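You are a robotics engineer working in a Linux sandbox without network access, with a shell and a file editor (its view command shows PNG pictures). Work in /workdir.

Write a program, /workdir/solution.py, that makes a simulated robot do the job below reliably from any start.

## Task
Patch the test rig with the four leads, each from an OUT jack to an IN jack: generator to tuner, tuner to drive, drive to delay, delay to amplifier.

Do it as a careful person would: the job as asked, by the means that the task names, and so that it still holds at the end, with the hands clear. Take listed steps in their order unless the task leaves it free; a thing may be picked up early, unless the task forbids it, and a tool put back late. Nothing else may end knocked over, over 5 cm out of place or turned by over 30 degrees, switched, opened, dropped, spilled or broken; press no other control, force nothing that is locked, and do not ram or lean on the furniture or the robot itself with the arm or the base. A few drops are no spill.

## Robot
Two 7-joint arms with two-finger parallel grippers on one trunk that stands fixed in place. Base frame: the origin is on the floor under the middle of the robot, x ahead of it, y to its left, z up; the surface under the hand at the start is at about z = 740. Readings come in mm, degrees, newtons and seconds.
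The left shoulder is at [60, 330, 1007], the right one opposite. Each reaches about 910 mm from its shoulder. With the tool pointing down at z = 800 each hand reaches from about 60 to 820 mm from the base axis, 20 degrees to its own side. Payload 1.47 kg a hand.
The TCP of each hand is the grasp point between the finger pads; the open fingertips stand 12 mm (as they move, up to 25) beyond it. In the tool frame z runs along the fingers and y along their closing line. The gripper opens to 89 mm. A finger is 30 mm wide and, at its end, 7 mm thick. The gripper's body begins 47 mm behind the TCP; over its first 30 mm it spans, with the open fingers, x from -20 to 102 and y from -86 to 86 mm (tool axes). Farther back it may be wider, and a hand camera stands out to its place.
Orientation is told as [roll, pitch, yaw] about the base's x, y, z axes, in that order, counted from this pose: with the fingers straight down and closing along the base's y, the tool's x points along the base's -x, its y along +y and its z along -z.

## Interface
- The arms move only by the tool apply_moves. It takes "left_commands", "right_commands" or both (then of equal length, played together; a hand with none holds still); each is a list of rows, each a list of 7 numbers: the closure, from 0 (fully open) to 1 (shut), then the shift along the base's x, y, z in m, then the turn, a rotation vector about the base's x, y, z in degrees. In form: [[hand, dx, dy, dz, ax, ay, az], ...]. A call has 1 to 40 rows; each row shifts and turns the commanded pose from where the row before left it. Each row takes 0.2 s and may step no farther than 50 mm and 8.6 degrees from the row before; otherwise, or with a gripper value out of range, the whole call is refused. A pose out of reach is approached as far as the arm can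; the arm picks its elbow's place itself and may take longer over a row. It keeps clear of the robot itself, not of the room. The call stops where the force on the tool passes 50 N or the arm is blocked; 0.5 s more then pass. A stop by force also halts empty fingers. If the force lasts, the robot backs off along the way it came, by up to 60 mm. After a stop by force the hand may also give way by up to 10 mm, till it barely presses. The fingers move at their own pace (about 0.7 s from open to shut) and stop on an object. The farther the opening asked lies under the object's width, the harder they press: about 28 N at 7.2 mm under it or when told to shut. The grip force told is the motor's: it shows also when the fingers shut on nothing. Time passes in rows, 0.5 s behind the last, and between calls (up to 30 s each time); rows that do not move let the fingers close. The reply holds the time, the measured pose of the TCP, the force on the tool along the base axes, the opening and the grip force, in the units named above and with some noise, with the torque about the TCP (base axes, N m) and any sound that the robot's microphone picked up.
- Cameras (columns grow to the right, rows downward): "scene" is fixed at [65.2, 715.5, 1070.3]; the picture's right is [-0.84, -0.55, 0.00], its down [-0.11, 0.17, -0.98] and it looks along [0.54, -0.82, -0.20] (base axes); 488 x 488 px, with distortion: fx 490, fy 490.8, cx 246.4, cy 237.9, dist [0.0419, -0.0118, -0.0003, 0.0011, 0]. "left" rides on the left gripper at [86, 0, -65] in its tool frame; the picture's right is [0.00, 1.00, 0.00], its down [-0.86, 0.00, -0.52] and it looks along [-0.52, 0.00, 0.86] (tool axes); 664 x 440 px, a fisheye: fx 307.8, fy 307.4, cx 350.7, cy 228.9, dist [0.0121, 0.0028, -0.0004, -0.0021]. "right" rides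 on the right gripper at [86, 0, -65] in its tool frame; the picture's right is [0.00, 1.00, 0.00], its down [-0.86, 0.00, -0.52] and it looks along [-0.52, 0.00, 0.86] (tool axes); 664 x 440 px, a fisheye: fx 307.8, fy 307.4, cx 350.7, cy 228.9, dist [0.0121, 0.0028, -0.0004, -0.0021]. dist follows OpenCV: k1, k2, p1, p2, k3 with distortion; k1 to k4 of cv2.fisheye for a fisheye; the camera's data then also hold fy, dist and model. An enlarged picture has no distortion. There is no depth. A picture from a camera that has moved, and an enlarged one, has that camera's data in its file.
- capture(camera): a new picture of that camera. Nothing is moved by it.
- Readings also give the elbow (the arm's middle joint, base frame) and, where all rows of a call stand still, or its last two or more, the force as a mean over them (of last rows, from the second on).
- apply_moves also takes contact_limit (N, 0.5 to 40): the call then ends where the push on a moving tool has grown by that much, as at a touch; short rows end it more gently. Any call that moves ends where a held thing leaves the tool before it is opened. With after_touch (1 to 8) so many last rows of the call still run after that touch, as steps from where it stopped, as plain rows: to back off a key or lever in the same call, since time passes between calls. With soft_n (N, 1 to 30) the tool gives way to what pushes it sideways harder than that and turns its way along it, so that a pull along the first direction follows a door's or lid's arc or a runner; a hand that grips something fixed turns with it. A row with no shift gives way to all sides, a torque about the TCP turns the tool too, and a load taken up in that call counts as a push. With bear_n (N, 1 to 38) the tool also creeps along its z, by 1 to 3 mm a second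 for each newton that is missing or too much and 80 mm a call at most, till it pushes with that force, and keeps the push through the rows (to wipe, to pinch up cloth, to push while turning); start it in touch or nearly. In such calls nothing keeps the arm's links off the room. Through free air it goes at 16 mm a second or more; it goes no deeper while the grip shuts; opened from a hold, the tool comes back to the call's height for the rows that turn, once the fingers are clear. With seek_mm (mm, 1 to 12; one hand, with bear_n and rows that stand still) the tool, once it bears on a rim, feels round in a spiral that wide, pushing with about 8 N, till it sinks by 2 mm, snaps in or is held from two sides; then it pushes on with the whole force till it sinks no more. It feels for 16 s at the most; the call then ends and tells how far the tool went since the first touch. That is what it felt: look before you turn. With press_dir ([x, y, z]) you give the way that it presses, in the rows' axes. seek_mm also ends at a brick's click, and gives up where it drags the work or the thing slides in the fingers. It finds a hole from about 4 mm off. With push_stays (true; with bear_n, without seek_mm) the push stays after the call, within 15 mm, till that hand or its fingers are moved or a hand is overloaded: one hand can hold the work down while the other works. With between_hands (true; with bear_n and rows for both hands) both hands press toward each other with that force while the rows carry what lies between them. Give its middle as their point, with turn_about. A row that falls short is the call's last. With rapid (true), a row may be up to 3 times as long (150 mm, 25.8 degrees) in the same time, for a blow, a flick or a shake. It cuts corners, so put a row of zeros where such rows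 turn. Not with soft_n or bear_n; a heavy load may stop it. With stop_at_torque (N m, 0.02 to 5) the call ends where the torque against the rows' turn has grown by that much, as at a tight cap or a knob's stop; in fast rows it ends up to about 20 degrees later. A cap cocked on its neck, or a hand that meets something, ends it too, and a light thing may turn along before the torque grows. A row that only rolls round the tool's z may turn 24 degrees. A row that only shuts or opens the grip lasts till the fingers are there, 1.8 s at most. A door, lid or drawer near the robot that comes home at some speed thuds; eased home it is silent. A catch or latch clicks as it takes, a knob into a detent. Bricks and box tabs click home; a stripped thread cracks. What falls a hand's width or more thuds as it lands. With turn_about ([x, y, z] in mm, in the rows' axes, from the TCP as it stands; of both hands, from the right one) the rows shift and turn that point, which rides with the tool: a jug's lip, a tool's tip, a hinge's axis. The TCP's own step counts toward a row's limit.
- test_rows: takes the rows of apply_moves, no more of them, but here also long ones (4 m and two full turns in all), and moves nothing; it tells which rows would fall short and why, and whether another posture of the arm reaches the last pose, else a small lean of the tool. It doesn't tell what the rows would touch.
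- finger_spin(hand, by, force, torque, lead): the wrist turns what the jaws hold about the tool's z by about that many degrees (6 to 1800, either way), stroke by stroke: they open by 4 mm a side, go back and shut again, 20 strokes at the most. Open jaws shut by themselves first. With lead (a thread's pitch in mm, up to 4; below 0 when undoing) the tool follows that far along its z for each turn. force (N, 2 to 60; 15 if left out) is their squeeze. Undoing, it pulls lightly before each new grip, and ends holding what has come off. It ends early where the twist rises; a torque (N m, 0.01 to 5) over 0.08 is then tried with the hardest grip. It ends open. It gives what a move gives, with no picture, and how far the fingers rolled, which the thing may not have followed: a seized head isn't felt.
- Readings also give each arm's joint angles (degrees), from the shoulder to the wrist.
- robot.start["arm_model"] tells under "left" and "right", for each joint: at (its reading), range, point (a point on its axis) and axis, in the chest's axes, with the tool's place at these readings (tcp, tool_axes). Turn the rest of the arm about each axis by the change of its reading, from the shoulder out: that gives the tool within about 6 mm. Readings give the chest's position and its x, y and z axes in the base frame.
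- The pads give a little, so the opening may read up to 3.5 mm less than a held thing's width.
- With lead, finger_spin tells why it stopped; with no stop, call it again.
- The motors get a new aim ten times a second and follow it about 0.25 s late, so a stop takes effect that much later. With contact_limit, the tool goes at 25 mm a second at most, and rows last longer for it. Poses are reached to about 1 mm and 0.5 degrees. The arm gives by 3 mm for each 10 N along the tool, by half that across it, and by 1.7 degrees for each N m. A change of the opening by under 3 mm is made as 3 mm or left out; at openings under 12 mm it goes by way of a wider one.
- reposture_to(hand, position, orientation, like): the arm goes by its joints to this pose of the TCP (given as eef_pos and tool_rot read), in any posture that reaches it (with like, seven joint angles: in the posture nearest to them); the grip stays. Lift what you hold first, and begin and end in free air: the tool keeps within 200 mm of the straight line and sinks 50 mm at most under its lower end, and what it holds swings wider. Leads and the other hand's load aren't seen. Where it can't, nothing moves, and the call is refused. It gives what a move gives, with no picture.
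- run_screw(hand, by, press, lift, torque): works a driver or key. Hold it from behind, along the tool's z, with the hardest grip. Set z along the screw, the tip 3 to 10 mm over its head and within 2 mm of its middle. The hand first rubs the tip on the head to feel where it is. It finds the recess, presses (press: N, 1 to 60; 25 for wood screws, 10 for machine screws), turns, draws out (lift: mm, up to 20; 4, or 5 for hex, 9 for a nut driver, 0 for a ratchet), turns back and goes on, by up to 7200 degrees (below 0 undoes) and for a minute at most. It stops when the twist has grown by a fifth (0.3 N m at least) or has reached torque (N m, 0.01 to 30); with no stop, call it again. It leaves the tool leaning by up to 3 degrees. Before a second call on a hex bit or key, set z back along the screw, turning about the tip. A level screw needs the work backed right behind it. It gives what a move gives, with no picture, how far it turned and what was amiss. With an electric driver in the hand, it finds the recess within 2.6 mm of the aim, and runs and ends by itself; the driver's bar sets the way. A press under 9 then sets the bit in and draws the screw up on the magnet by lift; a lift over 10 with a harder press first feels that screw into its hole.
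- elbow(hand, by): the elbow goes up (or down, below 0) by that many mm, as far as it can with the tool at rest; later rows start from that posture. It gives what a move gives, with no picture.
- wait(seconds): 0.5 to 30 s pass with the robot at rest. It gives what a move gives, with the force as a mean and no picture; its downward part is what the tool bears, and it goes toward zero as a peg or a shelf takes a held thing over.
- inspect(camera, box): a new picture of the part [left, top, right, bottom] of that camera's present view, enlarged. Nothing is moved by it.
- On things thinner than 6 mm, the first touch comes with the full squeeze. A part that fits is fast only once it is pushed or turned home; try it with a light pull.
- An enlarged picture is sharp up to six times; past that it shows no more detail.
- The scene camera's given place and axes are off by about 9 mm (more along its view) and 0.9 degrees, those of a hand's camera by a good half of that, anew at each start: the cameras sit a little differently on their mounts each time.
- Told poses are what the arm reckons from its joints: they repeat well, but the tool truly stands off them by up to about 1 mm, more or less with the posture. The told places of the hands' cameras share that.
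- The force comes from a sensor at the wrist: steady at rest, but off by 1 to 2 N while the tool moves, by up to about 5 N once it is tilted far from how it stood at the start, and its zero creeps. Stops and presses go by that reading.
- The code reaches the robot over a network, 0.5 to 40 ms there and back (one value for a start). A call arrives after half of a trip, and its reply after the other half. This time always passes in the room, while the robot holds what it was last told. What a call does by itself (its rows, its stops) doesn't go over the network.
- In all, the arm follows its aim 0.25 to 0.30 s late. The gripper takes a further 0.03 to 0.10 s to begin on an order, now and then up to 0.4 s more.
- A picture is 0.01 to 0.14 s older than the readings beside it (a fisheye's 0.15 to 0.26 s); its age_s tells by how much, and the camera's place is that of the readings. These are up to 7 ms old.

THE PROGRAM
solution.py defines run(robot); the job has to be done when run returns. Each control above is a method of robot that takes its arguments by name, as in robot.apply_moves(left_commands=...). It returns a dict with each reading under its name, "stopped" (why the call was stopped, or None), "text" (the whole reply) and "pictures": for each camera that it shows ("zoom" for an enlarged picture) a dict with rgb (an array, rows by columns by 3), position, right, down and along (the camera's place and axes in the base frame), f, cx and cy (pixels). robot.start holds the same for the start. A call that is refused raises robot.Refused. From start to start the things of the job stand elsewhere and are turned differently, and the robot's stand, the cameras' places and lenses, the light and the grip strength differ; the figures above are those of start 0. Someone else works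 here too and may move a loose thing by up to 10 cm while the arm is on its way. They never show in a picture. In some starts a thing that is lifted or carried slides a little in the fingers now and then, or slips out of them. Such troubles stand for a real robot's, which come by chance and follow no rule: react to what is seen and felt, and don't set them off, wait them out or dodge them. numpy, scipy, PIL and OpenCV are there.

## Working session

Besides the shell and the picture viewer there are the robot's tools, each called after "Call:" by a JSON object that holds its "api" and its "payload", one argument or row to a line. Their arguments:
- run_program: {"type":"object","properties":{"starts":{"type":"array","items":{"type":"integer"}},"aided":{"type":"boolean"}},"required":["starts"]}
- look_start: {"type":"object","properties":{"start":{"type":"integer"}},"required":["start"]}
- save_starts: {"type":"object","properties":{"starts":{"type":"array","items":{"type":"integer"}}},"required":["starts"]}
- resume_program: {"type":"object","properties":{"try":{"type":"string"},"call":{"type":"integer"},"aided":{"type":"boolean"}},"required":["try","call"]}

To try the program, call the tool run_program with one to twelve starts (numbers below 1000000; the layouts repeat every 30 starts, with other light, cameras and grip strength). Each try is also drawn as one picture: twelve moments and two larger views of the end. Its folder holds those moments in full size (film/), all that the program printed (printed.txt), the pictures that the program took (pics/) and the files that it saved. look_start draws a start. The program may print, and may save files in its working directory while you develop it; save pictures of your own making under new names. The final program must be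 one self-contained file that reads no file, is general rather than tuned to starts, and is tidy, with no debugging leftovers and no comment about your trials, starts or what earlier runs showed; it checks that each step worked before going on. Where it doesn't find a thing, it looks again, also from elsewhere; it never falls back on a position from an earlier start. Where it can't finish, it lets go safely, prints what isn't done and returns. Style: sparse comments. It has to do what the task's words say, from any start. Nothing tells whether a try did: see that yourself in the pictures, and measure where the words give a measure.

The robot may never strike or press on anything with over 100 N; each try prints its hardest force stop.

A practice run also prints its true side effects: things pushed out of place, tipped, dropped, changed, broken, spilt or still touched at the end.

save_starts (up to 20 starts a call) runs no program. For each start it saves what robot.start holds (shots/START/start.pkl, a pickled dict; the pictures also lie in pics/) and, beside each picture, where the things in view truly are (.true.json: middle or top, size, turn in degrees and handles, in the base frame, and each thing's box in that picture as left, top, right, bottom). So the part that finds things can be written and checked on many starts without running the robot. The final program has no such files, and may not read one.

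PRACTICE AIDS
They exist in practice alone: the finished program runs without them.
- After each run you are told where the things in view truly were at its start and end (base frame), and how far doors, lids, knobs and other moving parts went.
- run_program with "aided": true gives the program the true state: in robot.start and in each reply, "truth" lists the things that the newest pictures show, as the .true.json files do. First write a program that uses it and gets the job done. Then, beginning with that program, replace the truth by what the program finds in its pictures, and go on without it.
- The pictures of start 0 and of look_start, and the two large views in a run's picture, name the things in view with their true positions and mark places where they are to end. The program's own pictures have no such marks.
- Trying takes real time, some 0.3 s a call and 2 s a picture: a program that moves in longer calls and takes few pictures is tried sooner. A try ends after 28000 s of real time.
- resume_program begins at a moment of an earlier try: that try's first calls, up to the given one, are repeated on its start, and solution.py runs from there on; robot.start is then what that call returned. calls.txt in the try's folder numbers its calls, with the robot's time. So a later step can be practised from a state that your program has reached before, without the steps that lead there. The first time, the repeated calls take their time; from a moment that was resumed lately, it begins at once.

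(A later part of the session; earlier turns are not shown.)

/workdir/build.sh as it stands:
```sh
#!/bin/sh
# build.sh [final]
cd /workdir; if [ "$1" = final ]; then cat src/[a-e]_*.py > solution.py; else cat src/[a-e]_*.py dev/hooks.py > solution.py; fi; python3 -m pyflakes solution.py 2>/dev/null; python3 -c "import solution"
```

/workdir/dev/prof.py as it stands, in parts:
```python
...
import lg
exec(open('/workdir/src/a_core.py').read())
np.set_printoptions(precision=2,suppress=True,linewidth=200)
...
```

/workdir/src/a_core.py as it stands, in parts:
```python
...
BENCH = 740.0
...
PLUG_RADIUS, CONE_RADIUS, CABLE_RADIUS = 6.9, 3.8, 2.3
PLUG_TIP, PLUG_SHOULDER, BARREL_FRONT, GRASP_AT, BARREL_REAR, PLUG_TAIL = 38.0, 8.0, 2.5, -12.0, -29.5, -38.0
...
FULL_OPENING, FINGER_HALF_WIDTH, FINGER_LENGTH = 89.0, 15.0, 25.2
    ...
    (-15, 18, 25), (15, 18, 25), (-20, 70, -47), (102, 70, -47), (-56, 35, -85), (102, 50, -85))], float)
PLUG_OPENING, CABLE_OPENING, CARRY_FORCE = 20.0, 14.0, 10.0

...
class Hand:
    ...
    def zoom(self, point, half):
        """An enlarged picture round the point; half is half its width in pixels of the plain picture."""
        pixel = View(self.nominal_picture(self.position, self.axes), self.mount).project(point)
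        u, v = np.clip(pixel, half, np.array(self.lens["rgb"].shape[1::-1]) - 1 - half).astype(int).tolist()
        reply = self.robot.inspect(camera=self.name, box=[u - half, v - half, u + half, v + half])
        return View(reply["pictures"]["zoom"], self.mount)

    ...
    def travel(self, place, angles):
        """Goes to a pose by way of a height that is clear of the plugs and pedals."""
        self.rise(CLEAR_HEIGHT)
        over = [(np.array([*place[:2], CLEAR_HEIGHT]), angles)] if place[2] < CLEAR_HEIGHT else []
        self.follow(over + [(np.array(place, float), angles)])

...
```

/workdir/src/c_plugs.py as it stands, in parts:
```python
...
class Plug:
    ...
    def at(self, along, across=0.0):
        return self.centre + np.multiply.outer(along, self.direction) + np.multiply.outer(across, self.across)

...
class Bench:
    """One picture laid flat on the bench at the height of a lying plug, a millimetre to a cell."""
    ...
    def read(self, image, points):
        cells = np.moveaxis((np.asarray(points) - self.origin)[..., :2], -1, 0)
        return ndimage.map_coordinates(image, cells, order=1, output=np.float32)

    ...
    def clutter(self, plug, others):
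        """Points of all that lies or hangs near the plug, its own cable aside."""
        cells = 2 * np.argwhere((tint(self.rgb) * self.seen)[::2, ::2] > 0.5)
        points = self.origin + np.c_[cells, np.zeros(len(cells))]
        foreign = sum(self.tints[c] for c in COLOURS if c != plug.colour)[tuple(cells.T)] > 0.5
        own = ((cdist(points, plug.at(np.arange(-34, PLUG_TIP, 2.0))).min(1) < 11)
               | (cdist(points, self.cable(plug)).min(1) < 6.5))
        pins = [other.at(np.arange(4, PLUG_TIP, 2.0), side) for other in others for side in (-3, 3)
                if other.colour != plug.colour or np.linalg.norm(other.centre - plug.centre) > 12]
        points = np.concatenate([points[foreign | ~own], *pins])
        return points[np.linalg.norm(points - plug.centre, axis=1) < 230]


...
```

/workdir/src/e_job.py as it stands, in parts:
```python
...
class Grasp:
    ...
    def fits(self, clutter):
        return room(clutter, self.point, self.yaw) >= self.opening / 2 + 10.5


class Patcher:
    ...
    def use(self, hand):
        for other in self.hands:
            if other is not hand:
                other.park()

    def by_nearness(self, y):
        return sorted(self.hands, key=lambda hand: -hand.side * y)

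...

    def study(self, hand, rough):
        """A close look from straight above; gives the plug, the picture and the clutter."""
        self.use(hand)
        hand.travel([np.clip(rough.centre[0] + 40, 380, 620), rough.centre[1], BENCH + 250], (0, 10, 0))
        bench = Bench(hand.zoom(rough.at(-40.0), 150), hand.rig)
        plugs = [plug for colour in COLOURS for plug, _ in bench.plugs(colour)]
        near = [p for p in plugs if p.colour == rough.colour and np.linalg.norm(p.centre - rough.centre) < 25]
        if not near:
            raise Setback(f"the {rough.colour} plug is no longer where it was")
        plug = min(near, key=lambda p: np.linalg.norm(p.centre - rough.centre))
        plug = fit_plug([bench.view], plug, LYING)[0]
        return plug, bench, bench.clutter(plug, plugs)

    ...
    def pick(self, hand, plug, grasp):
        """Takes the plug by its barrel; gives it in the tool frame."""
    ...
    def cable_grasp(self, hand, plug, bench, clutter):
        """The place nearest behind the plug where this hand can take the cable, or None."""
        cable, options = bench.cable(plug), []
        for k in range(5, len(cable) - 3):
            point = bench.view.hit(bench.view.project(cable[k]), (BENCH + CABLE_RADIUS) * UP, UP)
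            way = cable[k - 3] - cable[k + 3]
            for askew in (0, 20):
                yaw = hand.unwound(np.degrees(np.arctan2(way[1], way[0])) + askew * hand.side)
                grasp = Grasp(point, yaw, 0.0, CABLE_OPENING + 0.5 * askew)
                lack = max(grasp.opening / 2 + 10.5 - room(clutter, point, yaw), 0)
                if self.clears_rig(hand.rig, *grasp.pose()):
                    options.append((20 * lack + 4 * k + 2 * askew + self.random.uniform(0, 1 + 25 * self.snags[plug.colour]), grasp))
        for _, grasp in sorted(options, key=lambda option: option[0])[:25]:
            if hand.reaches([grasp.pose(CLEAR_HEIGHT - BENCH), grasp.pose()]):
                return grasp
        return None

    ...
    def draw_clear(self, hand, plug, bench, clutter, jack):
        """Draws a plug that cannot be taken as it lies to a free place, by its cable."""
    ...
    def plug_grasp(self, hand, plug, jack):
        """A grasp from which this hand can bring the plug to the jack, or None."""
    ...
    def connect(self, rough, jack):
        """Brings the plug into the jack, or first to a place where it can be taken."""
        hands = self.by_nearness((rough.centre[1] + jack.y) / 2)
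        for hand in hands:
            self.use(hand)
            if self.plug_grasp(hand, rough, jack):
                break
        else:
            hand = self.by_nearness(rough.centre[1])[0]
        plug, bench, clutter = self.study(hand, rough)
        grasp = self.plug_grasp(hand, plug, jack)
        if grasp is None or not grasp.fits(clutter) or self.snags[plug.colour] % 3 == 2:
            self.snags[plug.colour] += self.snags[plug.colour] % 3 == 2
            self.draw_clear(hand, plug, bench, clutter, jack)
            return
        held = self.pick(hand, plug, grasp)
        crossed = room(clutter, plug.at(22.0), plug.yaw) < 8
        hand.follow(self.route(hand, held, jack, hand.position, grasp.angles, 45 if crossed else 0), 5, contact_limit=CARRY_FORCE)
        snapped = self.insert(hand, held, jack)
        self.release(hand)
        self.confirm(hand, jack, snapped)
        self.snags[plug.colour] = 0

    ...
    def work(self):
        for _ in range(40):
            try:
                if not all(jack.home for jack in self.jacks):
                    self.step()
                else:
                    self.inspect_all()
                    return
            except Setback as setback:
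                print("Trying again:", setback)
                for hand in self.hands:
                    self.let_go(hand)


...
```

Call:
{"api": "run_program", "payload": {
  "starts": [0],
  "aided": true
}}

```text
start 0: the program ran to its end; ended at 835 s after 505 calls; force stops 0; side effects: none; picture: runs/013_start0/film.png
truly, at the start (base frame, mm): red patch lead middle [519.0, 227.0, 743.0]; red plug middle [640.0, 202.0, 747.0], turned -118.0 degrees; red plug middle [607.0, 140.0, 747.0], turned -118.0 degrees; yellow patch lead middle [485.0, 40.0, 743.0]; yellow plug middle [604.0, 74.0, 747.0], turned -90.0 degrees; yellow plug middle [604.0, 4.0, 747.0], turned -90.0 degrees; green patch lead middle [515.0, -131.0, 743.0]; green plug middle [625.0, -75.0, 747.0], turned -80.0 degrees; green plug middle [637.0, -144.0, 747.0], turned -79.0 degrees; purple patch lead middle [484.0, -276.0, 743.0]; purple plug middle [583.0, -203.0, 747.0], turned -70.0 degrees; purple plug middle [608.0, -268.0, 747.0], turned -70.0 degrees; cedar brace middle [520.0, 341.0, 745.0], turned 0.0 degrees; cedar brace middle [520.0, 383.0, 745.0], turned 0.0 degrees
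truly, at the end (base frame, mm): red patch lead middle [586.0, 121.0, 764.0]; red plug middle [692.0, 220.0, 788.0], turned -90.0 degrees; red plug middle [692.0, 22.0, 788.0], turned -90.0 degrees; yellow patch lead middle [581.0, 45.0, 767.0]; yellow plug middle [692.0, 130.0, 788.0], turned -90.0 degrees; yellow plug middle [692.0, -18.0, 788.0], turned -90.0 degrees; green patch lead middle [515.0, -131.0, 743.0]; green plug middle [625.0, -75.0, 747.0], turned -80.0 degrees; green plug middle [637.0, -144.0, 747.0], turned -79.0 degrees; purple patch lead middle [576.0, -166.0, 767.0]; purple plug middle [692.0, -126.0, 788.0], turned -90.0 degrees; purple plug middle [692.0, -208.0, 788.0], turned -90.0 degrees; cedar brace middle [520.0, 341.0, 745.0], turned 0.0 degrees; cedar brace middle [520.0, 383.0, 745.0], turned 0.0 degrees; finger brace middle [520.0, 425.0, 746.0], turned 0.0 degrees; finger brace middle [520.0, 465.0, 746.0], turned 0.0 degrees
  23.6 746.9]y-10 tuner OUT@-17)
[441] study -> (yellow[538.2  24.1 746.9]y-8 . .)
  [446] grip l [524.7  27.1 767.7] [  0.  -10.   -7.7] F [ 0.7 -1.2  0.2] w 19.5 ['stopped in row 25 (left hand): force on tool changed by as much as was asked; ']
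[448] pick -> held[-11.8   0.   23.9][-56.4   0.    9.9]
   true-nominal tip [0.9 0.1 0.2] yaw 0.0 tilt 90 w 14.0
  [455] push l [677.4 -17.4 810.4] [ 0.2 -7.  -0.6] F [-0.3 -1.5 -0.4] w 14.0 ['left tool went since first touch: [20.3, 0.0, 1.4]', 'heard: snap', 'stopped in row 5 (left hand): it sank and bears again, or is held from two sides; comm']
[455] insert -> True
[459] gap l tuner OUT@-17 -> -0.0
[465] overview -> g[ 640 -142]y10r22 g[626 -74]y10r38 y[510  99]y0r40
[465] choose -> (yellow[510.   99.4 746.9]y0 drive IN@130)
[468] study -> (yellow[511.2 101.4 746.9]y-2 . .)
  [473] grip l [495.  100.8 767.6] [ -0.2 -10.2  -3.6] F [ 0.6 -0.8  0.2] w 19.5 ['stopped in row 25 (left hand): force on tool changed by as much as was asked; ']
[475] pick -> held[-11.   -0.   23.9][-56.4  -0.   10.1]
   true-nominal tip [ 0.5 -0.2 -0.3] yaw 0.0 tilt 90 w 14.0
  [482] push l [679.5 130.5 808.8] [-0.3 -7.5 -0.1] F [-0.5 -0.6 -0.2] w 14.0 ['left tool went since first touch: [14.7, 0.3, -1.1]', 'heard: snap', 'stopped in row 5 (left hand): it sank and bears again, or is held from two sides; comm']
[482] insert -> True
[486] gap l drive IN@130 -> -0.4
[492] overview -> g[ 640 -142]y10r20 g[628 -74]y10r40
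[492] choose -> (green[627.8 -73.6 746.9]y10 drive OUT@90)
  [494] study l [598.9 -19.7 991.5] [-0.2 10.  -0.1] F [ 0.6 -0.9 -0.3] w 25.7 ['left hand out of reach, approached as far as arm can: row 5 (row 5: arm is stretch']
  [495] study l [598.9 -19.2 991.9] [-0.2 10.  -0.1] F [ 0.3 -0.8 -0.2] w 25.7 ['left hand out of reach, approached as far as arm can: row 1 (row 1: arm is stretch']
Trying again: the left hand did not get to [620. -74. 990.]: out of reach
[501] overview -> g[ 640 -142]y10r22 g[626 -74]y10r38
[501] choose -> (green[625.8 -73.8 746.9]y10 drive OUT@90)
  [503] study l [599.2 -19.7 992.5] [-0.1  9.8  0. ] F [ 0.2 -0.9 -0.6] w 25.7 ['left hand out of reach, approached as far as arm can: row 5 (row 5: arm is stretch']
  [504] study l [598.5 -20.9 992.4] [-0.1  9.7  0. ] F [ 0.4 -1.1 -0.7] w 25.7 ['left hand out of reach, approached as far as arm can: row 1 (row 1: arm is stretch']
Trying again: the left hand did not get to [620. -74. 990.]: out of reach
Not done: ['drive OUT', 'delay IN']
real 840 calls 505
```

```bash
cd /workdir; grep -v "^  \[" runs/013_start0/printed.txt | cut -c1-170 | head -130
```

```text
[31] overview -> p[ 609 -266]y20r40 p[ 585 -202]y20r40 g[ 640 -142]y10r40 g[626 -74]y10r40 y[606   6]y0r40 y[604  74]y0r40 r[608 138]y-30r40 r[641 201]y-25r40
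[31] choose -> (yellow[606.    5.6 746.9]y0 tuner OUT@-17)
Trying again: the right hand did not get to [620.   6. 990.]: out of reach
[40] overview -> p[ 609 -266]y20r40 p[ 583 -202]y20r40 g[ 640 -142]y10r40 g[626 -74]y10r40 y[604   2]y-5r40 y[604  73]y0r40 r[606 139]y-30r40 r[641 202]y-25r40
[40] choose -> (purple[ 583.3 -201.8  746.9]y20 delay OUT@-124)
[44] study -> (purple[ 584.9 -200.9  746.9]y20 . .)
[51] pick -> held[-11.2   0.   24.1][-56.4   0.    9.9]
   true-nominal tip [-1.3 -0.3  0.5] yaw 0.0 tilt 90 w 14.0
[58] insert -> True
[62] gap r delay OUT@-124 -> 0.7
[67] overview -> p[ 614 -267]y-35r40 g[ 638 -142]y10r22 g[626 -74]y10r34 y[604   5]y0r40 y[604  75]y0r40 r[606 139]y-30r40 r[639 202]y-25r40
[67] choose -> (purple[ 613.8 -267.2  746.9]y-35 amplifier IN@-206)
[71] study -> (purple[ 612.4 -266.   746.9]y-33 . .)
[78] pick -> held[-11.3   0.   28.5][-53.1  -0.   21.5]
   true-nominal tip [-0.2 -0.5  0.1] yaw -1.0 tilt 90 w 13.7
[84] insert -> True
[88] gap r amplifier IN@-206 -> 1.0
[93] overview -> g[ 640 -142]y10r20 g[626 -74]y10r40 y[604   1]y-5r40 y[604  74]y0r40 r[606 138]y-30r40 r[641 201]y-25r40
[93] choose -> (red[606.4 138.4 746.9]y-30 tuner IN@23)
[96] study -> (red[606.3 141.  746.9]y-29 . .)
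[103] pick -> held[-11.1  -0.   22.9][-56.4  -0.    9.9]
   true-nominal tip [0.2 0.1 0.5] yaw 0.0 tilt 90 w 14.0
[110] insert -> True
[114] gap l tuner IN@23 -> -0.3
[120] overview -> g[ 638 -142]y10r22 g[626 -74]y10r38 y[604   6]y0r24 y[604  74]y0r40 r[642 199]y35r40
[120] choose -> (red[641.8 199.2 746.9]y35 generator OUT@220)
[123] study -> (red[639.4 197.4 746.9]y36 . .)
[130] pick -> held[-12.    0.   24.1][-56.4  -0.    9.9]
   true-nominal tip [ 0.5 -0.3  0.2] yaw 0.0 tilt 90 w 13.7
[136] insert -> True
[140] gap l generator OUT@220 -> -0.4
[146] overview -> g[ 640 -142]y10r20 g[626 -74]y10r40 y[604   2]y-5r20 y[604  73]y0r20
[146] choose -> (green[625.8 -74.2 746.9]y10 drive OUT@90)
Trying again: the left hand did not get to [620. -74. 990.]: out of reach
[155] overview -> g[ 640 -142]y10r22 g[626 -74]y10r38 y[604   6]y0r40 y[604  73]y0r20
[155] choose -> (yellow[604.    6.1 746.9]y0 tuner OUT@-17)
Trying again: the right hand did not get to [620.   6. 990.]: out of reach
[164] overview -> g[ 640 -142]y10r22 g[628 -71]y15r39 y[606   6]y0r40 y[604  75]y0r20
[164] choose -> (green[627.6 -71.3 746.9]y15 drive OUT@90)
Trying again: the left hand did not get to [620. -71. 990.]: out of reach
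[173] overview -> g[ 640 -142]y10r22 g[626 -74]y10r40 y[606   6]y0r40 y[604  73]y0r18
[173] choose -> (yellow[606.    6.2 746.9]y0 tuner OUT@-17)
Trying again: the right hand did not get to [620.   6. 990.]: out of reach
[182] overview -> g[ 640 -142]y10r20 g[626 -74]y10r40 y[604   2]y-5r20 y[604  73]y0r20
[182] choose -> (green[625.8 -73.7 746.9]y10 drive OUT@90)
Trying again: the left hand did not get to [620. -74. 990.]: out of reach
[191] overview -> g[ 640 -143]y10r22 g[628 -73]y10r40 y[604   4]y0r18 y[604  74]y0r20
[191] choose -> (green[627.8 -73.3 746.9]y10 drive OUT@90)
Trying again: the left hand did not get to [620. -73. 990.]: out of reach
[200] overview -> g[ 640 -141]y10r20 g[628 -73]y10r40 y[604   2]y-5r20 y[604  73]y0r20
[200] choose -> (green[627.8 -73.3 746.9]y10 drive OUT@90)
Trying again: the left hand did not get to [620. -73. 990.]: out of reach
[209] overview -> g[ 640 -143]y10r22 g[628 -72]y15r40 y[604   2]y-5r20 y[604  72]y-5r20
[209] choose -> (green[627.6 -71.7 746.9]y15 drive OUT@90)
Trying again: the left hand did not get to [620. -72. 990.]: out of reach
[218] overview -> g[ 642 -142]y10r22 g[628 -74]y10r38 y[604   1]y-5r21 y[604  74]y0r20
[218] choose -> (yellow[604.    1.2 746.9]y-5 tuner OUT@-17)
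Trying again: the right hand did not get to [620.   1. 990.]: out of reach
[227] overview -> g[ 638 -142]y10r22 g[626 -74]y10r38 y[604   4]y0r18 y[604  74]y0r20
[227] choose -> (green[625.8 -74.3 746.9]y10 drive OUT@90)
Trying again: the left hand did not get to [620. -74. 990.]: out of reach
[236] overview -> g[ 640 -143]y10r22 g[628 -73]y10r40 y[604   1]y-5r21 y[606  74]y0r22
[236] choose -> (yellow[604.    1.3 746.9]y-5 tuner OUT@-17)
Trying again: the right hand did not get to [620.   1. 990.]: out of reach
[245] overview -> g[ 640 -142]y10r22 g[626 -74]y10r38 y[606   6]y0r40 y[604  72]y-5r20
[245] choose -> (yellow[606.    6.3 746.9]y0 tuner OUT@-17)
Trying again: the right hand did not get to [620.   6. 990.]: out of reach
[254] overview -> g[ 638 -142]y10r22 g[626 -71]y15r39 y[604   2]y-5r20 y[604  73]y0r20
[254] choose -> (green[625.6 -71.4 746.9]y15 drive OUT@90)
Trying again: the left hand did not get to [620. -71. 990.]: out of reach
[263] overview -> g[ 640 -142]y10r22 g[626 -74]y10r38 y[606   6]y0r40 y[604  75]y0r20
[263] choose -> (yellow[606.    5.7 746.9]y0 tuner OUT@-17)
Trying again: the right hand did not get to [620.   6. 990.]: out of reach
[272] overview -> g[ 640 -140]y10r20 g[628 -72]y10r40 y[604   2]y-5r20 y[604  73]y0r20
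[272] choose -> (green[627.8 -72.3 746.9]y10 drive OUT@90)
Trying again: the left hand did not get to [620. -72. 990.]: out of reach
[281] overview -> g[ 640 -142]y10r20 g[628 -74]y10r40 y[604   2]y-5r20 y[604  72]y-5r20
[281] choose -> (green[627.8 -73.7 746.9]y10 drive OUT@90)
Trying again: the left hand did not get to [620. -74. 990.]: out of reach
[290] overview -> g[ 640 -142]y10r20 g[628 -74]y10r40 y[604   4]y0r18 y[604  74]y0r20
[290] choose -> (yellow[604.    4.3 746.9]y0 tuner OUT@-17)
Trying again: the right hand did not get to [620.   4. 990.]: out of reach
[299] overview -> g[ 640 -143]y10r22 g[628 -72]y15r39 y[604   2]y-5r20 y[604  73]y0r20
[299] choose -> (green[627.6 -71.6 746.9]y15 drive OUT@90)
Trying again: the left hand did not get to [620. -72. 990.]: out of reach
[308] overview -> g[ 640 -143]y10r22 g[628 -73]y10r40 y[604   2]y-5r20 y[604  72]y-5r20
[308] choose -> (yellow[604.    2.1 746.9]y-5 tuner OUT@-17)
Trying again: the right hand did not get to [620.   2. 990.]: out of reach
[317] overview -> g[ 640 -142]y10r22 g[626 -74]y10r38 y[604   2]y-5r20 y[604  73]y0r20
[317] choose -> (green[625.8 -74.  746.9]y10 drive OUT@90)
Trying again: the left hand did not get to [620. -74. 990.]: out of reach
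[326] overview -> g[ 640 -143]y10r22 g[628 -73]y10r40 y[606   6]y0r40 y[604  75]y0r22
[326] choose -> (yellow[606.    6.5 746.9]y0 tuner OUT@-17)
Trying again: the right hand did not get to [620.   6. 990.]: out of reach
[335] overview -> g[ 640 -142]y10r22 g[626 -74]y10r38 y[604   6]y0r40 y[606  73]y0r22
[335] choose -> (yellow[604.    6.1 746.9]y0 tuner OUT@-17)
Trying again: the right hand did not get to [620.   6. 990.]: out of reach
[344] overview -> g[ 640 -142]y10r20 g[626 -74]y10r38 y[604   4]y0r18 y[604  74]y0r20
[344] choose -> (green[625.8 -73.9 746.9]y10 drive OUT@90)
Trying again: the left hand did not get to [620. -74. 990.]: out of reach
[353] overview -> g[ 640 -142]y10r22 g[626 -74]y10r40 y[606   6]y0r40 y[604  75]y0r22
[353] choose -> (yellow[606.    6.4 746.9]y0 tuner OUT@-17)
Trying again: the right hand did not get to [620.   6. 990.]: out of reach
[362] overview -> g[ 640 -141]y10r20 g[626 -73]y10r40 y[604   2]y-5r20 y[604  73]y0r20
[362] choose -> (green[625.8 -73.4 746.9]y10 drive OUT@90)
Trying again: the left hand did not get to [620. -73. 990.]: out of reach
[371] overview -> g[ 640 -143]y10r22 g[628 -72]y15r39 y[604   2]y-5r21 y[604  75]y0r20
[371] choose -> (yellow[604.    1.8 746.9]y-5 tuner OUT@-17)
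Trying again: the right hand did not get to [620.   2. 990.]: out of reach
[380] overview -> g[ 638 -142]y10r22 g[626 -74]y10r38 y[604   2]y-5r20 y[604  73]y0r20
[380] choose -> (green[625.8 -73.8 746.9]y10 drive OUT@90)
Trying again: the left hand did not get to [620. -74. 990.]: out of reach
[389] overview -> g[ 638 -143]y10r22 g[626 -72]y15r39 y[604   2]y-5r20 y[604  73]y0r20
[389] choose -> (green[625.6 -72.2 746.9]y15 drive OUT@90)
Trying again: the left hand did not get to [620. -72. 990.]: out of reach
[398] overview -> g[ 638 -143]y10r22 g[626 -75]y10r38 y[604   2]y-5r21 y[604  75]y0r22
[398] choose -> (yellow[604.    1.8 746.9]y-5 tuner OUT@-17)
Trying again: the right hand did not get to [620.   2. 990.]: out of reach
[407] overview -> g[ 638 -143]y10r22 g[626 -75]y10r38 y[604   2]y-5r20 y[604  73]y0r20
[407] choose -> (green[625.8 -74.6 746.9]y10 drive OUT@90)
Trying again: the left hand did not get to [620. -75. 990.]: out of reach
[416] overview -> g[ 640 -143]y10r22 g[628 -73]y10r40 y[604   2]y-5r20 y[606  73]y0r22
[416] choose -> (yellow[606.   73.  746.9]y0 drive IN@130)
[419] study -> (yellow[603.1  74.3 746.9]y-0 . .)
[421] cable_grasp -> G[505.2  81.6 742.3]y-9o14
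[422] free_place -> G[410.2 111.8 742.3]y-13o0
[438] overview -> g[ 640 -143]y10r22 g[628 -73]y10r40 y[540  24]y-10r40 y[508  97]y-5r40
[438] choose -> (yellow[539.8  23.6 746.9]y-10 tuner OUT@-17)
[441] study -> (yellow[538.2  24.1 746.9]y-8 . .)
[448] pick -> held[-11.8   0.   23.9][-56.4   0.    9.9]
```

```bash
cd /workdir && python3 - <<'E'
s=open('/workdir/src/e_job.py').read()
s=s.replace('''    def study(self, hand, rough):
        """A close look from straight above; gives the plug, the picture and the clutter."""
        self.use(hand)
        hand.travel([np.clip(rough.centre[0] + 40, 380, 620), rough.centre[1], BENCH + 250], (0, 10, 0))
        bench = Bench(hand.zoom(rough.at(-40.0), 150), hand.rig)
''','''    def study(self, rough):
        """A close look from above; gives the plug, the picture and the clutter."""
        hand = self.by_nearness(rough.centre[1])[0]
        self.use(hand)
        hand.opening = FULL_OPENING
        hand.travel([np.clip(rough.centre[0] + 10, 380, 600), rough.centre[1], BENCH + 200], (0, 10, 0))
        bench = Bench(hand.zoom(rough.at(-40.0), 160), hand.rig)
''')
a=s.index("        hands = self.by_nearness((rough.centre[1] + jack.y) / 2)"); b=s.index("        held = self.pick(hand, plug, grasp)")
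s=s[:a]+'''        plug, bench, clutter = self.study(rough)
        for hand in self.by_nearness((plug.centre[1] + jack.y) / 2):
            self.use(hand)
            grasp = self.plug_grasp(hand, plug, jack)
            if grasp:
                break
        if grasp is None or not grasp.fits(clutter) or self.snags[plug.colour] % 3 == 2:
            self.snags[plug.colour] += self.snags[plug.colour] % 3 == 2
            hand = self.by_nearness(plug.centre[1])[0]
            self.use(hand)
            self.draw_clear(hand, plug, bench, clutter, jack)
            return
'''+s[b:]
s=s.replace("self.opening / 2 + 10.5","self.opening / 2 + FINGER_ROOM").replace("grasp.opening / 2 + 10.5","grasp.opening / 2 + FINGER_ROOM")
open('/workdir/src/e_job.py','w').write(s)
s=open('/workdir/src/a_core.py').read()
s=s.replace("PLUG_OPENING, CABLE_OPENING, CARRY_FORCE = 20.0, 14.0, 10.0","PLUG_OPENING, CABLE_OPENING, FINGER_ROOM, CARRY_FORCE = 20.0, 14.0, 8.0, 10.0")
open('/workdir/src/a_core.py','w').write(s)
s=open('/workdir/src/c_plugs.py').read()
s=s.replace('''        pins = [other.at(np.arange(4, PLUG_TIP, 2.0), side) for other in others for side in (-3, 3)
                if other.colour != plug.colour or np.linalg.norm(other.centre - plug.centre) > 12]
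        points = np.concatenate([points[foreign | ~own], *pins])
''','''        along = np.arange(PLUG_TAIL, PLUG_TIP, 2.0)
        girth = np.where((along > BARREL_REAR) & (along < PLUG_SHOULDER), PLUG_RADIUS + 3, 3)
        bodies = [other.at(along, side * girth) for other in others for side in (-1, 1)
                  if other.colour != plug.colour or np.linalg.norm(other.centre - plug.centre) > 12]
        points = np.concatenate([points[foreign | ~own], *bodies])
''')
open('/workdir/src/c_plugs.py','w').write(s)
s=open('/workdir/dev/hooks.py').read()
s=s.replace("LOG=[];","_F=open('trace.txt','w') if __name__!='solution' or True else None\ndef print(*a):\n    import builtins; builtins.print(*a,file=_F,flush=True)\n    if str(a[0]).startswith(('Not done','real','All')): builtins.print(*a)\nLOG=[];")
open('/workdir/dev/hooks.py','w').write(s)
E
sed -i 's/for _ in range(40):/for _ in range(24):/' src/e_job.py; ./build.sh
```

```text
(no output)
```

Call:
{"api": "run_program", "payload": {
  "starts": [5,12,3,15],
  "aided": true
}}

```text
start 5: the program ran to its end; ended at 481 s after 254 calls; force stops 0; side effects: none; picture: runs/014_start5/film.png
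truly, at the start (base frame, mm): red patch lead middle [492.0, 247.0, 743.0]; red plug middle [615.0, 245.0, 747.0], turned -107.0 degrees; red plug middle [594.0, 178.0, 747.0], turned -107.0 degrees; yellow patch lead middle [477.0, -39.0, 743.0]; yellow plug middle [539.0, 60.0, 747.0], turned -53.0 degrees; yellow plug middle [602.0, 7.0, 747.0], turned -55.0 degrees; green patch lead middle [491.0, -68.0, 746.0]; green plug middle [624.0, -103.0, 747.0], turned -112.0 degrees; green plug middle [570.0, -132.0, 747.0], turned -106.0 degrees; purple patch lead middle [506.0, -264.0, 743.0]; purple plug middle [625.0, -235.0, 747.0], turned -93.0 degrees; purple plug middle [622.0, -305.0, 747.0], turned -93.0 degrees; cedar brace middle [600.0, 341.0, 745.0], turned 0.0 degrees; cedar brace middle [520.0, 341.0, 745.0], turned 0.0 degrees; cedar brace middle [600.0, 383.0, 745.0], turned 0.0 degrees; cedar brace middle [520.0, 383.0, 745.0], turned 0.0 degrees
truly, at the end (base frame, mm): red patch lead middle [585.0, 120.0, 769.0]; red plug middle [692.0, 220.0, 788.0], turned -90.0 degrees; red plug middle [692.0, 22.0, 788.0], turned -90.0 degrees; yellow patch lead middle [580.0, 56.0, 765.0]; yellow plug middle [692.0, 130.0, 788.0], turned -90.0 degrees; yellow plug middle [692.0, -18.0, 788.0], turned -90.0 degrees; green patch lead middle [581.0, 3.0, 769.0]; green plug middle [692.0, 90.0, 788.0], turned -90.0 degrees; green plug middle [692.0, -86.0, 788.0], turned -89.0 degrees; purple patch lead middle [577.0, -166.0, 765.0]; purple plug middle [692.0, -126.0, 788.0], turned -90.0 degrees; purple plug middle [692.0, -208.0, 788.0], turned -90.0 degrees; cedar brace middle [520.0, 341.0, 745.0], turned 0.0 degrees; cedar brace middle [520.0, 383.0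, 745.0], turned 0.0 degrees; finger brace middle [520.0, 425.0, 746.0], turned 0.0 degrees; finger brace middle [520.0, 465.0, 746.0], turned 0.0 degrees
Not done: []
real 572 calls 254

start 12: the program ran to its end; ended at 500 s after 253 calls; force stops 0; side effects: none; picture: runs/014_start12/film.png
truly, at the start (base frame, mm): red patch lead middle [391.0, 101.0, 743.0]; red plug middle [511.0, 129.0, 747.0], turned -93.0 degrees; red plug middle [507.0, 60.0, 747.0], turned -93.0 degrees; yellow patch lead middle [517.0, 111.0, 745.0]; yellow plug middle [638.0, 128.0, 747.0], turned -97.0 degrees; yellow plug middle [630.0, 58.0, 747.0], turned -97.0 degrees; green patch lead middle [522.0, -72.0, 743.0]; green plug middle [642.0, -42.0, 747.0], turned -92.0 degrees; green plug middle [639.0, -112.0, 747.0], turned -92.0 degrees; purple patch lead middle [451.0, -174.0, 743.0]; purple plug middle [569.0, -211.0, 747.0], turned -124.0 degrees; purple plug middle [530.0, -269.0, 747.0], turned -124.0 degrees; cedar brace middle [520.0, 341.0, 745.0], turned 0.0 degrees; cedar brace middle [520.0, 383.0, 745.0], turned 0.0 degrees; cedar brace middle [600.0, 341.0, 745.0], turned 0.0 degrees; cedar brace middle [600.0, 383.0, 745.0], turned 0.0 degrees
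truly, at the end (base frame, mm): red patch lead middle [584.0, 120.0, 769.0]; red plug middle [692.0, 220.0, 788.0], turned -90.0 degrees; red plug middle [692.0, 22.0, 788.0], turned -90.0 degrees; yellow patch lead middle [580.0, 58.0, 765.0]; yellow plug middle [692.0, 130.0, 788.0], turned -90.0 degrees; yellow plug middle [692.0, -18.0, 788.0], turned -90.0 degrees; green patch lead middle [581.0, 4.0, 769.0]; green plug middle [692.0, 90.0, 788.0], turned -90.0 degrees; green plug middle [692.0, -86.0, 788.0], turned -90.0 degrees; purple patch lead middle [577.0, -166.0, 765.0]; purple plug middle [692.0, -126.0, 788.0], turned -90.0 degrees; purple plug middle [692.0, -208.0, 788.0], turned -90.0 degrees; cedar brace middle [520.0, 341.0, 745.0], turned 0.0 degrees; cedar brace middle [520.0, 383.0, 745.0], turned 0.0 degrees; finger brace middle [520.0, 425.0, 746.0], turned 0.0 degrees; finger brace middle [520.0, 465.0, 746.0], turned 0.0 degrees
Not done: []
real 617 calls 253

start 3: the program ran to its end; ended at 970 s after 502 calls; force stops 1, the hardest at 59 N; side effects: none; picture: runs/014_start3/film.png
truly, at the start (base frame, mm): red patch lead middle [517.0, 273.0, 743.0]; red plug middle [640.0, 284.0, 747.0], turned -101.0 degrees; red plug middle [626.0, 215.0, 747.0], turned -101.0 degrees; yellow patch lead middle [485.0, 133.0, 743.0]; yellow plug middle [601.0, 174.0, 747.0], turned -87.0 degrees; yellow plug middle [605.0, 104.0, 747.0], turned -87.0 degrees; green patch lead middle [501.0, -29.0, 744.0]; green plug middle [603.0, 34.0, 747.0], turned -78.0 degrees; green plug middle [618.0, -34.0, 747.0], turned -78.0 degrees; purple patch lead middle [401.0, -74.0, 744.0]; purple plug middle [523.0, -55.0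, 748.0], turned -98.0 degrees; purple plug middle [513.0, -125.0, 747.0], turned -98.0 degrees; cedar brace middle [520.0, 391.0, 745.0], turned 0.0 degrees; cedar brace middle [520.0, 433.0, 745.0], turned 0.0 degrees; cedar brace middle [600.0, 391.0, 745.0], turned 0.0 degrees; cedar brace middle [600.0, 433.0, 745.0], turned 0.0 degrees
truly, at the end (base frame, mm): red patch lead middle [585.0, 186.0, 771.0]; red plug middle [692.0, 270.0, 788.0], turned -90.0 degrees; red plug middle [679.0, 73.0, 788.0], turned -91.0 degrees; yellow patch lead middle [580.0, 105.0, 764.0]; yellow plug middle [692.0, 180.0, 788.0], turned -90.0 degrees; yellow plug middle [692.0, 32.0, 788.0], turned -90.0 degrees; green patch lead middle [585.0, 50.0, 772.0]; green plug middle [692.0, 140.0, 788.0], turned -90.0 degrees; green plug middle [692.0, -36.0, 788.0], turned -90.0 degrees; purple patch lead middle [618.0, -96.0, 783.0]; purple plug middle [692.0, -76.0, 788.0], turned -89.0 degrees; purple plug middle [687.0, -158.0, 788.0], turned -90.0 degrees; cedar brace middle [520.0, 391.0, 745.0], turned 0.0 degrees; cedar brace middle [520.0, 433.0, 745.0], turned 0.0 degrees; finger brace middle [520.0, 475.0, 746.0], turned 0.0 degrees; cedar brace middle [600.0, 391.0, 745.0], turned 0.0 degrees
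Not done: ['tuner IN']
real 1233 calls 502

start 15: the program ran to its end; ended at 724 s after 370 calls; force stops 0; side effects: none; picture: runs/014_start15/film.png
truly, at the start (base frame, mm): red patch lead middle [476.0, 64.0, 746.0]; red plug middle [588.0, 119.0, 747.0], turned -84.0 degrees; red plug middle [594.0, 49.0, 747.0], turned -77.0 degrees; yellow patch lead middle [507.0, -32.0, 744.0]; yellow plug middle [626.0, -15.0, 747.0], turned -98.0 degrees; yellow plug middle [623.0, -82.0, 747.0], turned -96.0 degrees; green patch lead middle [473.0, -176.0, 743.0]; green plug middle [596.0, -173.0, 747.0], turned -105.0 degrees; green plug middle [578.0, -241.0, 747.0], turned -105.0 degrees; purple patch lead middle [455.0, -408.0, 743.0]; purple plug middle [537.0, -315.0, 747.0], turned -58.0 degrees; purple plug middle [574.0, -374.0, 747.0], turned -58.0 degrees; cedar brace middle [520.0, 241.0, 745.0], turned 0.0 degrees; cedar brace middle [520.0, 283.0, 745.0], turned 0.0 degrees; finger brace middle [520.0, 325.0, 746.0], turned 0.0 degrees; cedar brace middle [600.0, 241.0, 745.0], turned 0.0 degrees
truly, at the end (base frame, mm): red patch lead middle [586.0, 12.0, 768.0]; red plug middle [692.0, 120.0, 788.0], turned -90.0 degrees; red plug middle [692.0, -78.0, 788.0], turned -90.0 degrees; yellow patch lead middle [604.0, -64.0, 770.0]; yellow plug middle [692.0, 30.0, 788.0], turned -90.0 degrees; yellow plug middle [692.0, -118.0, 788.0], turned -90.0 degrees; green patch lead middle [581.0, -97.0, 769.0]; green plug middle [692.0, -10.0, 788.0], turned -90.0 degrees; green plug middle [692.0, -186.0, 788.0], turned -89.0 degrees; purple patch lead middle [577.0, -266.0, 765.0]; purple plug middle [692.0, -226.0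, 788.0], turned -90.0 degrees; purple plug middle [692.0, -308.0, 788.0], turned -89.0 degrees; finger brace middle [520.0, 365.0, 746.0], turned 0.0 degrees; finger brace middle [520.0, 325.0, 746.0], turned 0.0 degrees; finger brace middle [520.0, 405.0, 746.0], turned 0.0 degrees; cedar brace middle [520.0, 283.0, 745.0], turned 0.0 degrees
Not done: []
real 848 calls 370
```

```bash
cd /workdir; cat > dev/tr.sh <<'E'
#!/bin/sh
# condensed trace
grep -v "grip [lr] .*force on tool changed\|study ->\|pick ->\|insert -> True" runs/$1/trace.txt | sed "s/stopped in row//; s/ (\(left\|right\) hand)//; s/it sank and bears again.*/sank/; s/\(left\|right\) tool went since first touch/went/; s/  */ /g; s/ 746.9//g; s/force on tool changed by as much as was asked/TOUCH/" | cut -c1-${2:-190}
E
chmod +x dev/tr.sh; dev/tr.sh 014_start3 | head -120
```

```text
[31] overview -> p[ 514 -125]y-10r30 p[524 -54]y-5r23 g[618 -34]y15r40 g[600 32]y10r40 y[604 102]y0r40 y[600 173]y5r35 r[624 214]y-10r33 r[638 282]y-10r40
[31] choose -> (purple[ 513.8 -125.5]y-10 amplifier IN@-157)
 true-nominal tip [-2.1 -1.2 -0.1] yaw 0.0 tilt 90 w 14.0
 [48] push r [ 677.1 -156.4 810.9] [ -0.8 -20.9 0.5] F [-1.4 0.2 0.3] w 14.0 ['went: [20.1, 0.5, -1.6]', 'heard: snap', ' 5: sank
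[52] gap r amplifier IN@-157 -> -0.9
[57] overview -> p[535 -44]y65r9 g[618 -34]y15r40 g[600 32]y10r40 y[604 102]y0r40 y[600 173]y5r35 r[626 214]y-10r34 r[638 282]y-10r40
[57] choose -> (purple[535.1 -44.2]y65 delay OUT@-75)
[62] cable_grasp -> G[ 497.1 -113.6 742.3]y58o14
[63] free_place -> G[447.4 -8.5 742.3]y-27o0
 [71] let_go r [447.7 -7.9 770. ] [ 0.2 -0.1 -26.6] F [ 1.7 -1.4 0.8] w 4.0 [' 1: TOUCH; ']
[78] overview -> p[544 -49]y15r12 g[620 -33]y15r40 g[604 35]y15r40 y[602 102]y0r40 y[598 173]y5r35 r[624 214]y-10r34 r[638 280]y-10r40
[78] choose -> (purple[543.6 -49.5]y15 delay OUT@-75)
[83] cable_grasp -> G[486.7 -61.5 742.3]y-0o14
[84] free_place -> G[451.8 -16.4 742.3]y-31o0
 [92] let_go r [452.2 -16.2 769.9] [ 0. 0. -30.3] F [ 0.4 -0.6 2. ] w 3.6 [' 1: TOUCH; ']
[99] overview -> p[512 -68]y170r9 g[624 -38]y0r22 g[602 33]y5r40 y[604 102]y0r40 y[600 173]y5r35 r[626 214]y-10r34 r[638 282]y-10r40
[99] choose -> (purple[512.2 -68.2]y170 delay OUT@-75)
[104] cable_grasp -> G[574.1 -79. 742.3]y-187o14
[105] free_place -> G[ 433.9 -153.6 742.3]y-318o0
 [112] draw_clear r [ 497.9 -124.4 777. ] [-1. 0.3 97.1] F [ 2.5 -0.1 0.1] w 3.6 [' 23: TOUCH; the']
Trying again: the right hand did not get to [ 434. -154. 767.]: 23: the force on the tool changed by as much as was asked; the commanded pose now lies on the row's line, as far along as the 
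[120] overview -> p[497 -63]y140r9 g[620 -40]y-5r40 g[602 32]y-5r40 y[602 101]y0r40 y[600 173]y5r35 r[624 213]y-10r33 r[638 281]y-10r40
[120] choose -> (yellow[602. 101.5]y0 tuner OUT@30)
 true-nominal tip [2.6 1.5 0.2] yaw 0.0 tilt 90 w 14.0
 [136] push l [678. 30.7 810.3] [ 0.9 -4.9 -0.3] F [-0.3 -0.3 -0.2] w 14.0 ['went: [22.9, 0.1, 3.5]', 'heard: snap', ' 5: sank
[140] gap l tuner OUT@30 -> 0.6
[146] overview -> p[496 -66]y145r10 g[620 -40]y-5r40 g[602 33]y-5r23 y[601 174]y40r40 r[626 212]y-10r12 r[638 280]y-10r40
[146] choose -> (yellow[601.2 173.6]y40 drive IN@178)
 true-nominal tip [2.8 2.3 0.6] yaw 1.0 tilt 90 w 13.7
 [161] push l [674.6 179. 808.7] [ 0.1 -8.5 -0.2] F [-1.5 0.4 0.6] w 13.7 ['went: [18.3, -0.1, 0.2]', 'heard: snap', ' 5: sank
[165] gap l drive IN@178 -> -0.2
[171] overview -> p[499 -64]y140r8 g[622 -40]y-5r40 g[608 35]y0r14 r[626 213]y-10r32 r[638 281]y-10r40
[171] choose -> (red[625.8 212.9]y-10 tuner IN@70)
 true-nominal tip [ 2.2 1.6 -0.1] yaw 0.0 tilt 90 w 14.0
 [187] push l [672.9 74.7 819.8] [-1.1 -8.3 0. ] F [ 0.4 0.2 -0.7] w 0.0 ['went: [19.7, 4.4, 12.7]', ' 5: held thing left tool; commanded pose is now ']
Trying again: the red plug left the fingers
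[195] overview -> p[497 -63]y140r9 g[620 -40]y-5r40 g[606 33]y0r14 r[663 56]y-155r12 r[636 274]y45r40
[195] choose -> (purple[496.8 -63.1]y140 delay OUT@-75)
[201] cable_grasp -> G[ 546. -103.5 742.3]y-219o14
[202] free_place -> G[ 405.9 -133.1 742.3]y-334o0
 [209] draw_clear r [ 496.2 -116.3 776.1] [-0.8 0.1 94.5] F [1.5 0. 0.1] w 4.0 [' 16: TOUCH; the']
Trying again: the right hand did not get to [ 406. -133. 767.]: 16: the force on the tool changed by as much as was asked; the commanded pose now lies on the row's line, as far along as the 
[217] overview -> p[500 -59]y135r8 g[620 -39]y-5r40 g[606 34]y0r14 r[666 65]y150r12 r[636 274]y45r40
[217] choose -> (purple[499.5 -59.2]y135 delay OUT@-75)
[223] cable_grasp -> G[ 553. -111.4 742.3]y-217o14
[224] free_place -> G[ 427.9 -156. 742.3]y-316o0
Trying again: something is under the fingers
[235] overview -> p[500 -59]y135r10 g[620 -39]y-5r40 g[606 34]y0r14 r[636 273]y45r40
[235] choose -> (red[636.5 273.4]y45 tuner IN@70)
 [246] connect l [623.6 71.7 817.6] [ 0. -10. -0.3] F [-1.9 0.2 0.9] w 13.7 [' 24: TOUCH; ']
Trying again: the left hand did not get to [629. 70. 807.]: 24: the force on the tool changed by as much as was asked; the commanded pose now lies on the row's line, as far along as the tool
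 [248] let_go l [608.8 71.7 816.9] [ 0. -10.1 -0.3] F [ 0.4 0.2 -0.5] w 13.7 [' 2: TOUCH; c']
[256] overview -> p[500 -60]y135r8 g[620 -40]y-5r40 g[606 33]y0r14 r[640 120]y10r40
[256] choose -> (green[620. -39.7]y-5 delay IN@-36)
 true-nominal tip [ 0.7 -0.2 0.5] yaw 0.0 tilt 90 w 14.0
 [272] push r [677.2 -34.7 808.6] [-1.6 -7.2 0. ] F [-0.6 0.4 0.5] w 14.0 ['went: [18.3, 0.8, 0.8]', 'heard: snap', ' 5: sank
[276] gap r delay IN@-36 -> 1.4
[281] overview -> p[488 -80]y145r21 g[614 40]y15r10 r[682 91]y-80r14 r[640 120]y10r40
[281] choose -> (green[613.6 40.1]y15 drive OUT@138)
Trying again: the green plug is no longer where it was
[289] overview -> p[489 -79]y140r11 g[614 40]y15r8 r[666 57]y-150r12 r[640 118]y5r40
[289] choose -> (green[613.6 39.9]y15 drive OUT@138)
[293] cable_grasp -> G[568. 28.2 742.3]y11o14
[294] free_place -> G[517.9 -46.7 742.3]y49o0
Trying again: something is under the fingers
[306] overview -> p[489 -79]y140r11 g[628 36]y15r10 r[681 91]y-85r12 r[642 120]y5r40
[306] choose -> (green[627.6 35.9]y15 drive OUT@138)
Trying again: the green plug is no longer where it was
[314] overview -> p[489 -79]y140r11 g[628 36]y15r10 r[664 65]y150r16 r[642 122]y10r34
[314] choose -> (green[627.6 36.4]y15 drive OUT@138)
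[318] cable_grasp -> G[564.5 22.1 742.3]y5o14
[319] free_place -> G[439.4 -37.7 742.3]y24o0
[335] overview -> p[488 -81]y145r26 g[476 28]y80r40 r[644 121]y5r40
[335] choose -> (green[476.1 27.7]y80 drive OUT@138)
 true-nominal tip [2.4 1.9 0.4] yaw 1.0 tilt 90 w 14.0
 [352] push l [675.1 139.2 809.2] [ 0.1 -8.2 -0.7] F [-0.2 0.8 -0.3] w 14.0 ['went: [17.6, 0.4, 0.4]', 'heard: snap', ' 5: sank
[356] gap l drive OUT@138 -> 0.0
[362] overview -> p[492 -83]y145r40 r[644 120]y5r17
[362] choose -> (purple[492.2 -83.4]y145 delay OUT@-75)
 true-nominal tip [2.9 1. 0.4] yaw 0.0 tilt 90 w 14.0
 [380] push l [674.9 -77.9 808.2] [ 1.9 -7.6 0.3] F [-1.9 0.7 0.7] w 14.0 ['went: [19.8, -1.7, 0.0]', 'heard: snap', ' 5: sank
[384] gap l delay OUT@-75 -> 0.2
[390] overview -> r[644 122]y5r15
[390] choose -> (red[644. 121.9]y5 tuner IN@70)
[394] cable_grasp -> G[495.6 101.3 742.3]y39o14
[395] free_place -> G[370.7 206.4 742.3]y-24o0
 [402] draw_clear l [457.5 137. 776.8] [-0.7 -0.7 16.8] F [ 3.9 -1.1 -0.3] w 3.6 [' 15: TOUCH; ']
Trying again: the left hand did not get to [371. 206. 767.]: 15: the force on the tool changed by as much as was asked; the commanded pose now lies on the row's line, as far along as the too
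 [406] park l [464.1 184.3 906.2] [-2. -2.6 15.3] F [ 1.2 1.6 -1.1] w 17.6 ['stops so far: 1, hardest at 59 N', ' 3: force on tool passed its limit at 59 N (readings']
Trying again: the left hand did not get to [ 420. 350. 1000.]: 3: the force on the tool passed its limit at 59 N (the readings are from after the stop); the commanded pose is now the measure
 [407] park l [ 419.1 345.9 1000.3] [-0.2 -0.1 -0.4] F [ 0.3 -0.2 -0.5] w 11.6 ['stops so far: 1, hardest at 59 N']
 [408] park l [ 419.4 349.4 1000.6] [-0.2 -0.1 0.1] F [ 0.7 -0.3 -1. ] w 11.6 ['stops so far: 1, hardest at 59 N']
 [409] overview r [ 540.2 -139.6 999.6] [ 0.1 10. 0. ] F [ 0. -0.1 -0.4] w 88.8 ['stops so far: 1, hardest at 59 N']
 [411] park r [ 420.3 -350.9 1000.1] [-0.2 0. 0. ] F [-0.1 0.1 -0.2] w 88.8 ['stops so far: 1, hardest at 59 N']
 [412] overview l [540.9 140.2 999.7] [ 0.4 10. -0.2] F [ 0.2 -0.1 -0.9] w 11.6 ['stops so far: 1, hardest at 59 N']
[413] overview -> r[664 66]y150r37 r[544 148]y60r9
[413] choose -> (red[663.6 65.9]y150 tuner IN@70)
 [414] study l [599.6 66. 939.8] [-0.2 10.1 0. ] F [ 0.4 -0.2 -0.9] w 88.4 ['stops so far: 1, hardest at 59 N']
Trying again: the red plug is no longer where it was
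 [416] park l [419.9 349.9 999.5] [0. 0. 0.1] F [ 0.4 -0.3 -0.7] w 88.4 ['stops so far: 1, hardest at 59 N']
 [417] overview r [ 539.7 -140. 1000.4] [ 0.3 10.2 -0.1] F [0. 0. 0.2] w 88.8 ['stops so far: 1, hardest at 59 N']
 [419] park r [ 419.2 -350.5 999.4] [-0.1 -0.4 0.1] F [0.1 0.3 0.2] w 88.8 ['stops so far: 1, hardest at 59 N']
 [420] overview l [ 540. 140. 1000.3] [0. 9.8 0.2] F [ 0.2 -0.1 -0.9] w 88.4 ['stops so far: 1, hardest at 59 N']
[421] overview -> r[663 65]y155r36 r[546 148]y60r35
[421] choose -> (red[546. 148.3]y60 generator OUT@267)
 [422] study l [555.7 147.8 940.1] [-0.1 10.3 -0.4] F [ 0.2 -0.4 -0.8] w 88.4 ['stops so far: 1, hardest at 59 N']
[425] cable_grasp -> G[497.8 80.2 742.3]y45o14
[426] free_place -> G[417.9 170.3 742.3]y-22o0
 [427] draw_clear l [497.5 80. 825.4] [ 0.2 0.1 45.3] F [ 0.5 0. -0.8] w 14.4 ['stops so far: 1, hardest at 59 N']
 [429] grip l [498. 80.5 825.4] [-0.3 -0.4 44.7] F [ 0.8 0. -0.7] w 14.4 ['stops so far: 1, hardest at 59 N']
 [431] grip l [497.3 80.4 765.2] [-0.2 -0.4 44.7] F [ 0.1 -0.5 -0.4] w 14.4 ['stops so far: 1, hardest at 59 N']
 [432] set_opening l [497.5 80.3 766.1] [-0.2 -0.4 44.7] F [ 0.1 -0.3 -0.9] w 3.6 ['stops so far: 1, hardest at 59 N']
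 [433] draw_clear l [419.2 170. 767.4] [ 0.2 0. -21.4] F [ 3.4 -1.1 -0.7] w 4.0 ['stops so far: 1, hardest at 59 N']
 [434] let_go l [419.1 170.3 767.8] [ 0.2 0. -21.4] F [ 3. -1.2 -0.5] w 4.0 ['stops so far: 1, hardest at 59 N']
 [435] set_opening l [418.2 170.7 768. ] [ 0.2 0. -21.9] F [ 1.3 -0.3 -0.7] w 12.0 ['stops so far: 1, hardest at 59 N']
 [436] let_go l [418.3 170.8 880.2] [ 0.2 0. -21.9] F [ 0.5 -0.1 -0.7] w 12.0 ['stops so far: 1, hardest at 59 N']
 [437] park l [419.4 349.4 999.6] [-0.2 0.4 0.2] F [ 0.5 -0.1 -0.9] w 12.0 ['stops so far: 1, hardest at 59 N']
 [438] overview r [ 540.3 -139.4 1000.1] [ 0. 10.1 -0.2] F [0. 0.2 0.1] w 88.8 ['stops so far: 1, hardest at 59 N']
 [440] park r [ 419.6 -350. 1000.2] [-0.2 -0.3 0.2] F [0. 0.6 0.1] w 88.8 ['stops so far: 1, hardest at 59 N']
 [441] overview l [ 540.5 139.9 1000.5] [0.2 9.6 0.1] F [ 0.8 -0.1 -1.1] w 12.0 ['stops so far: 1, hardest at 59 N']
```

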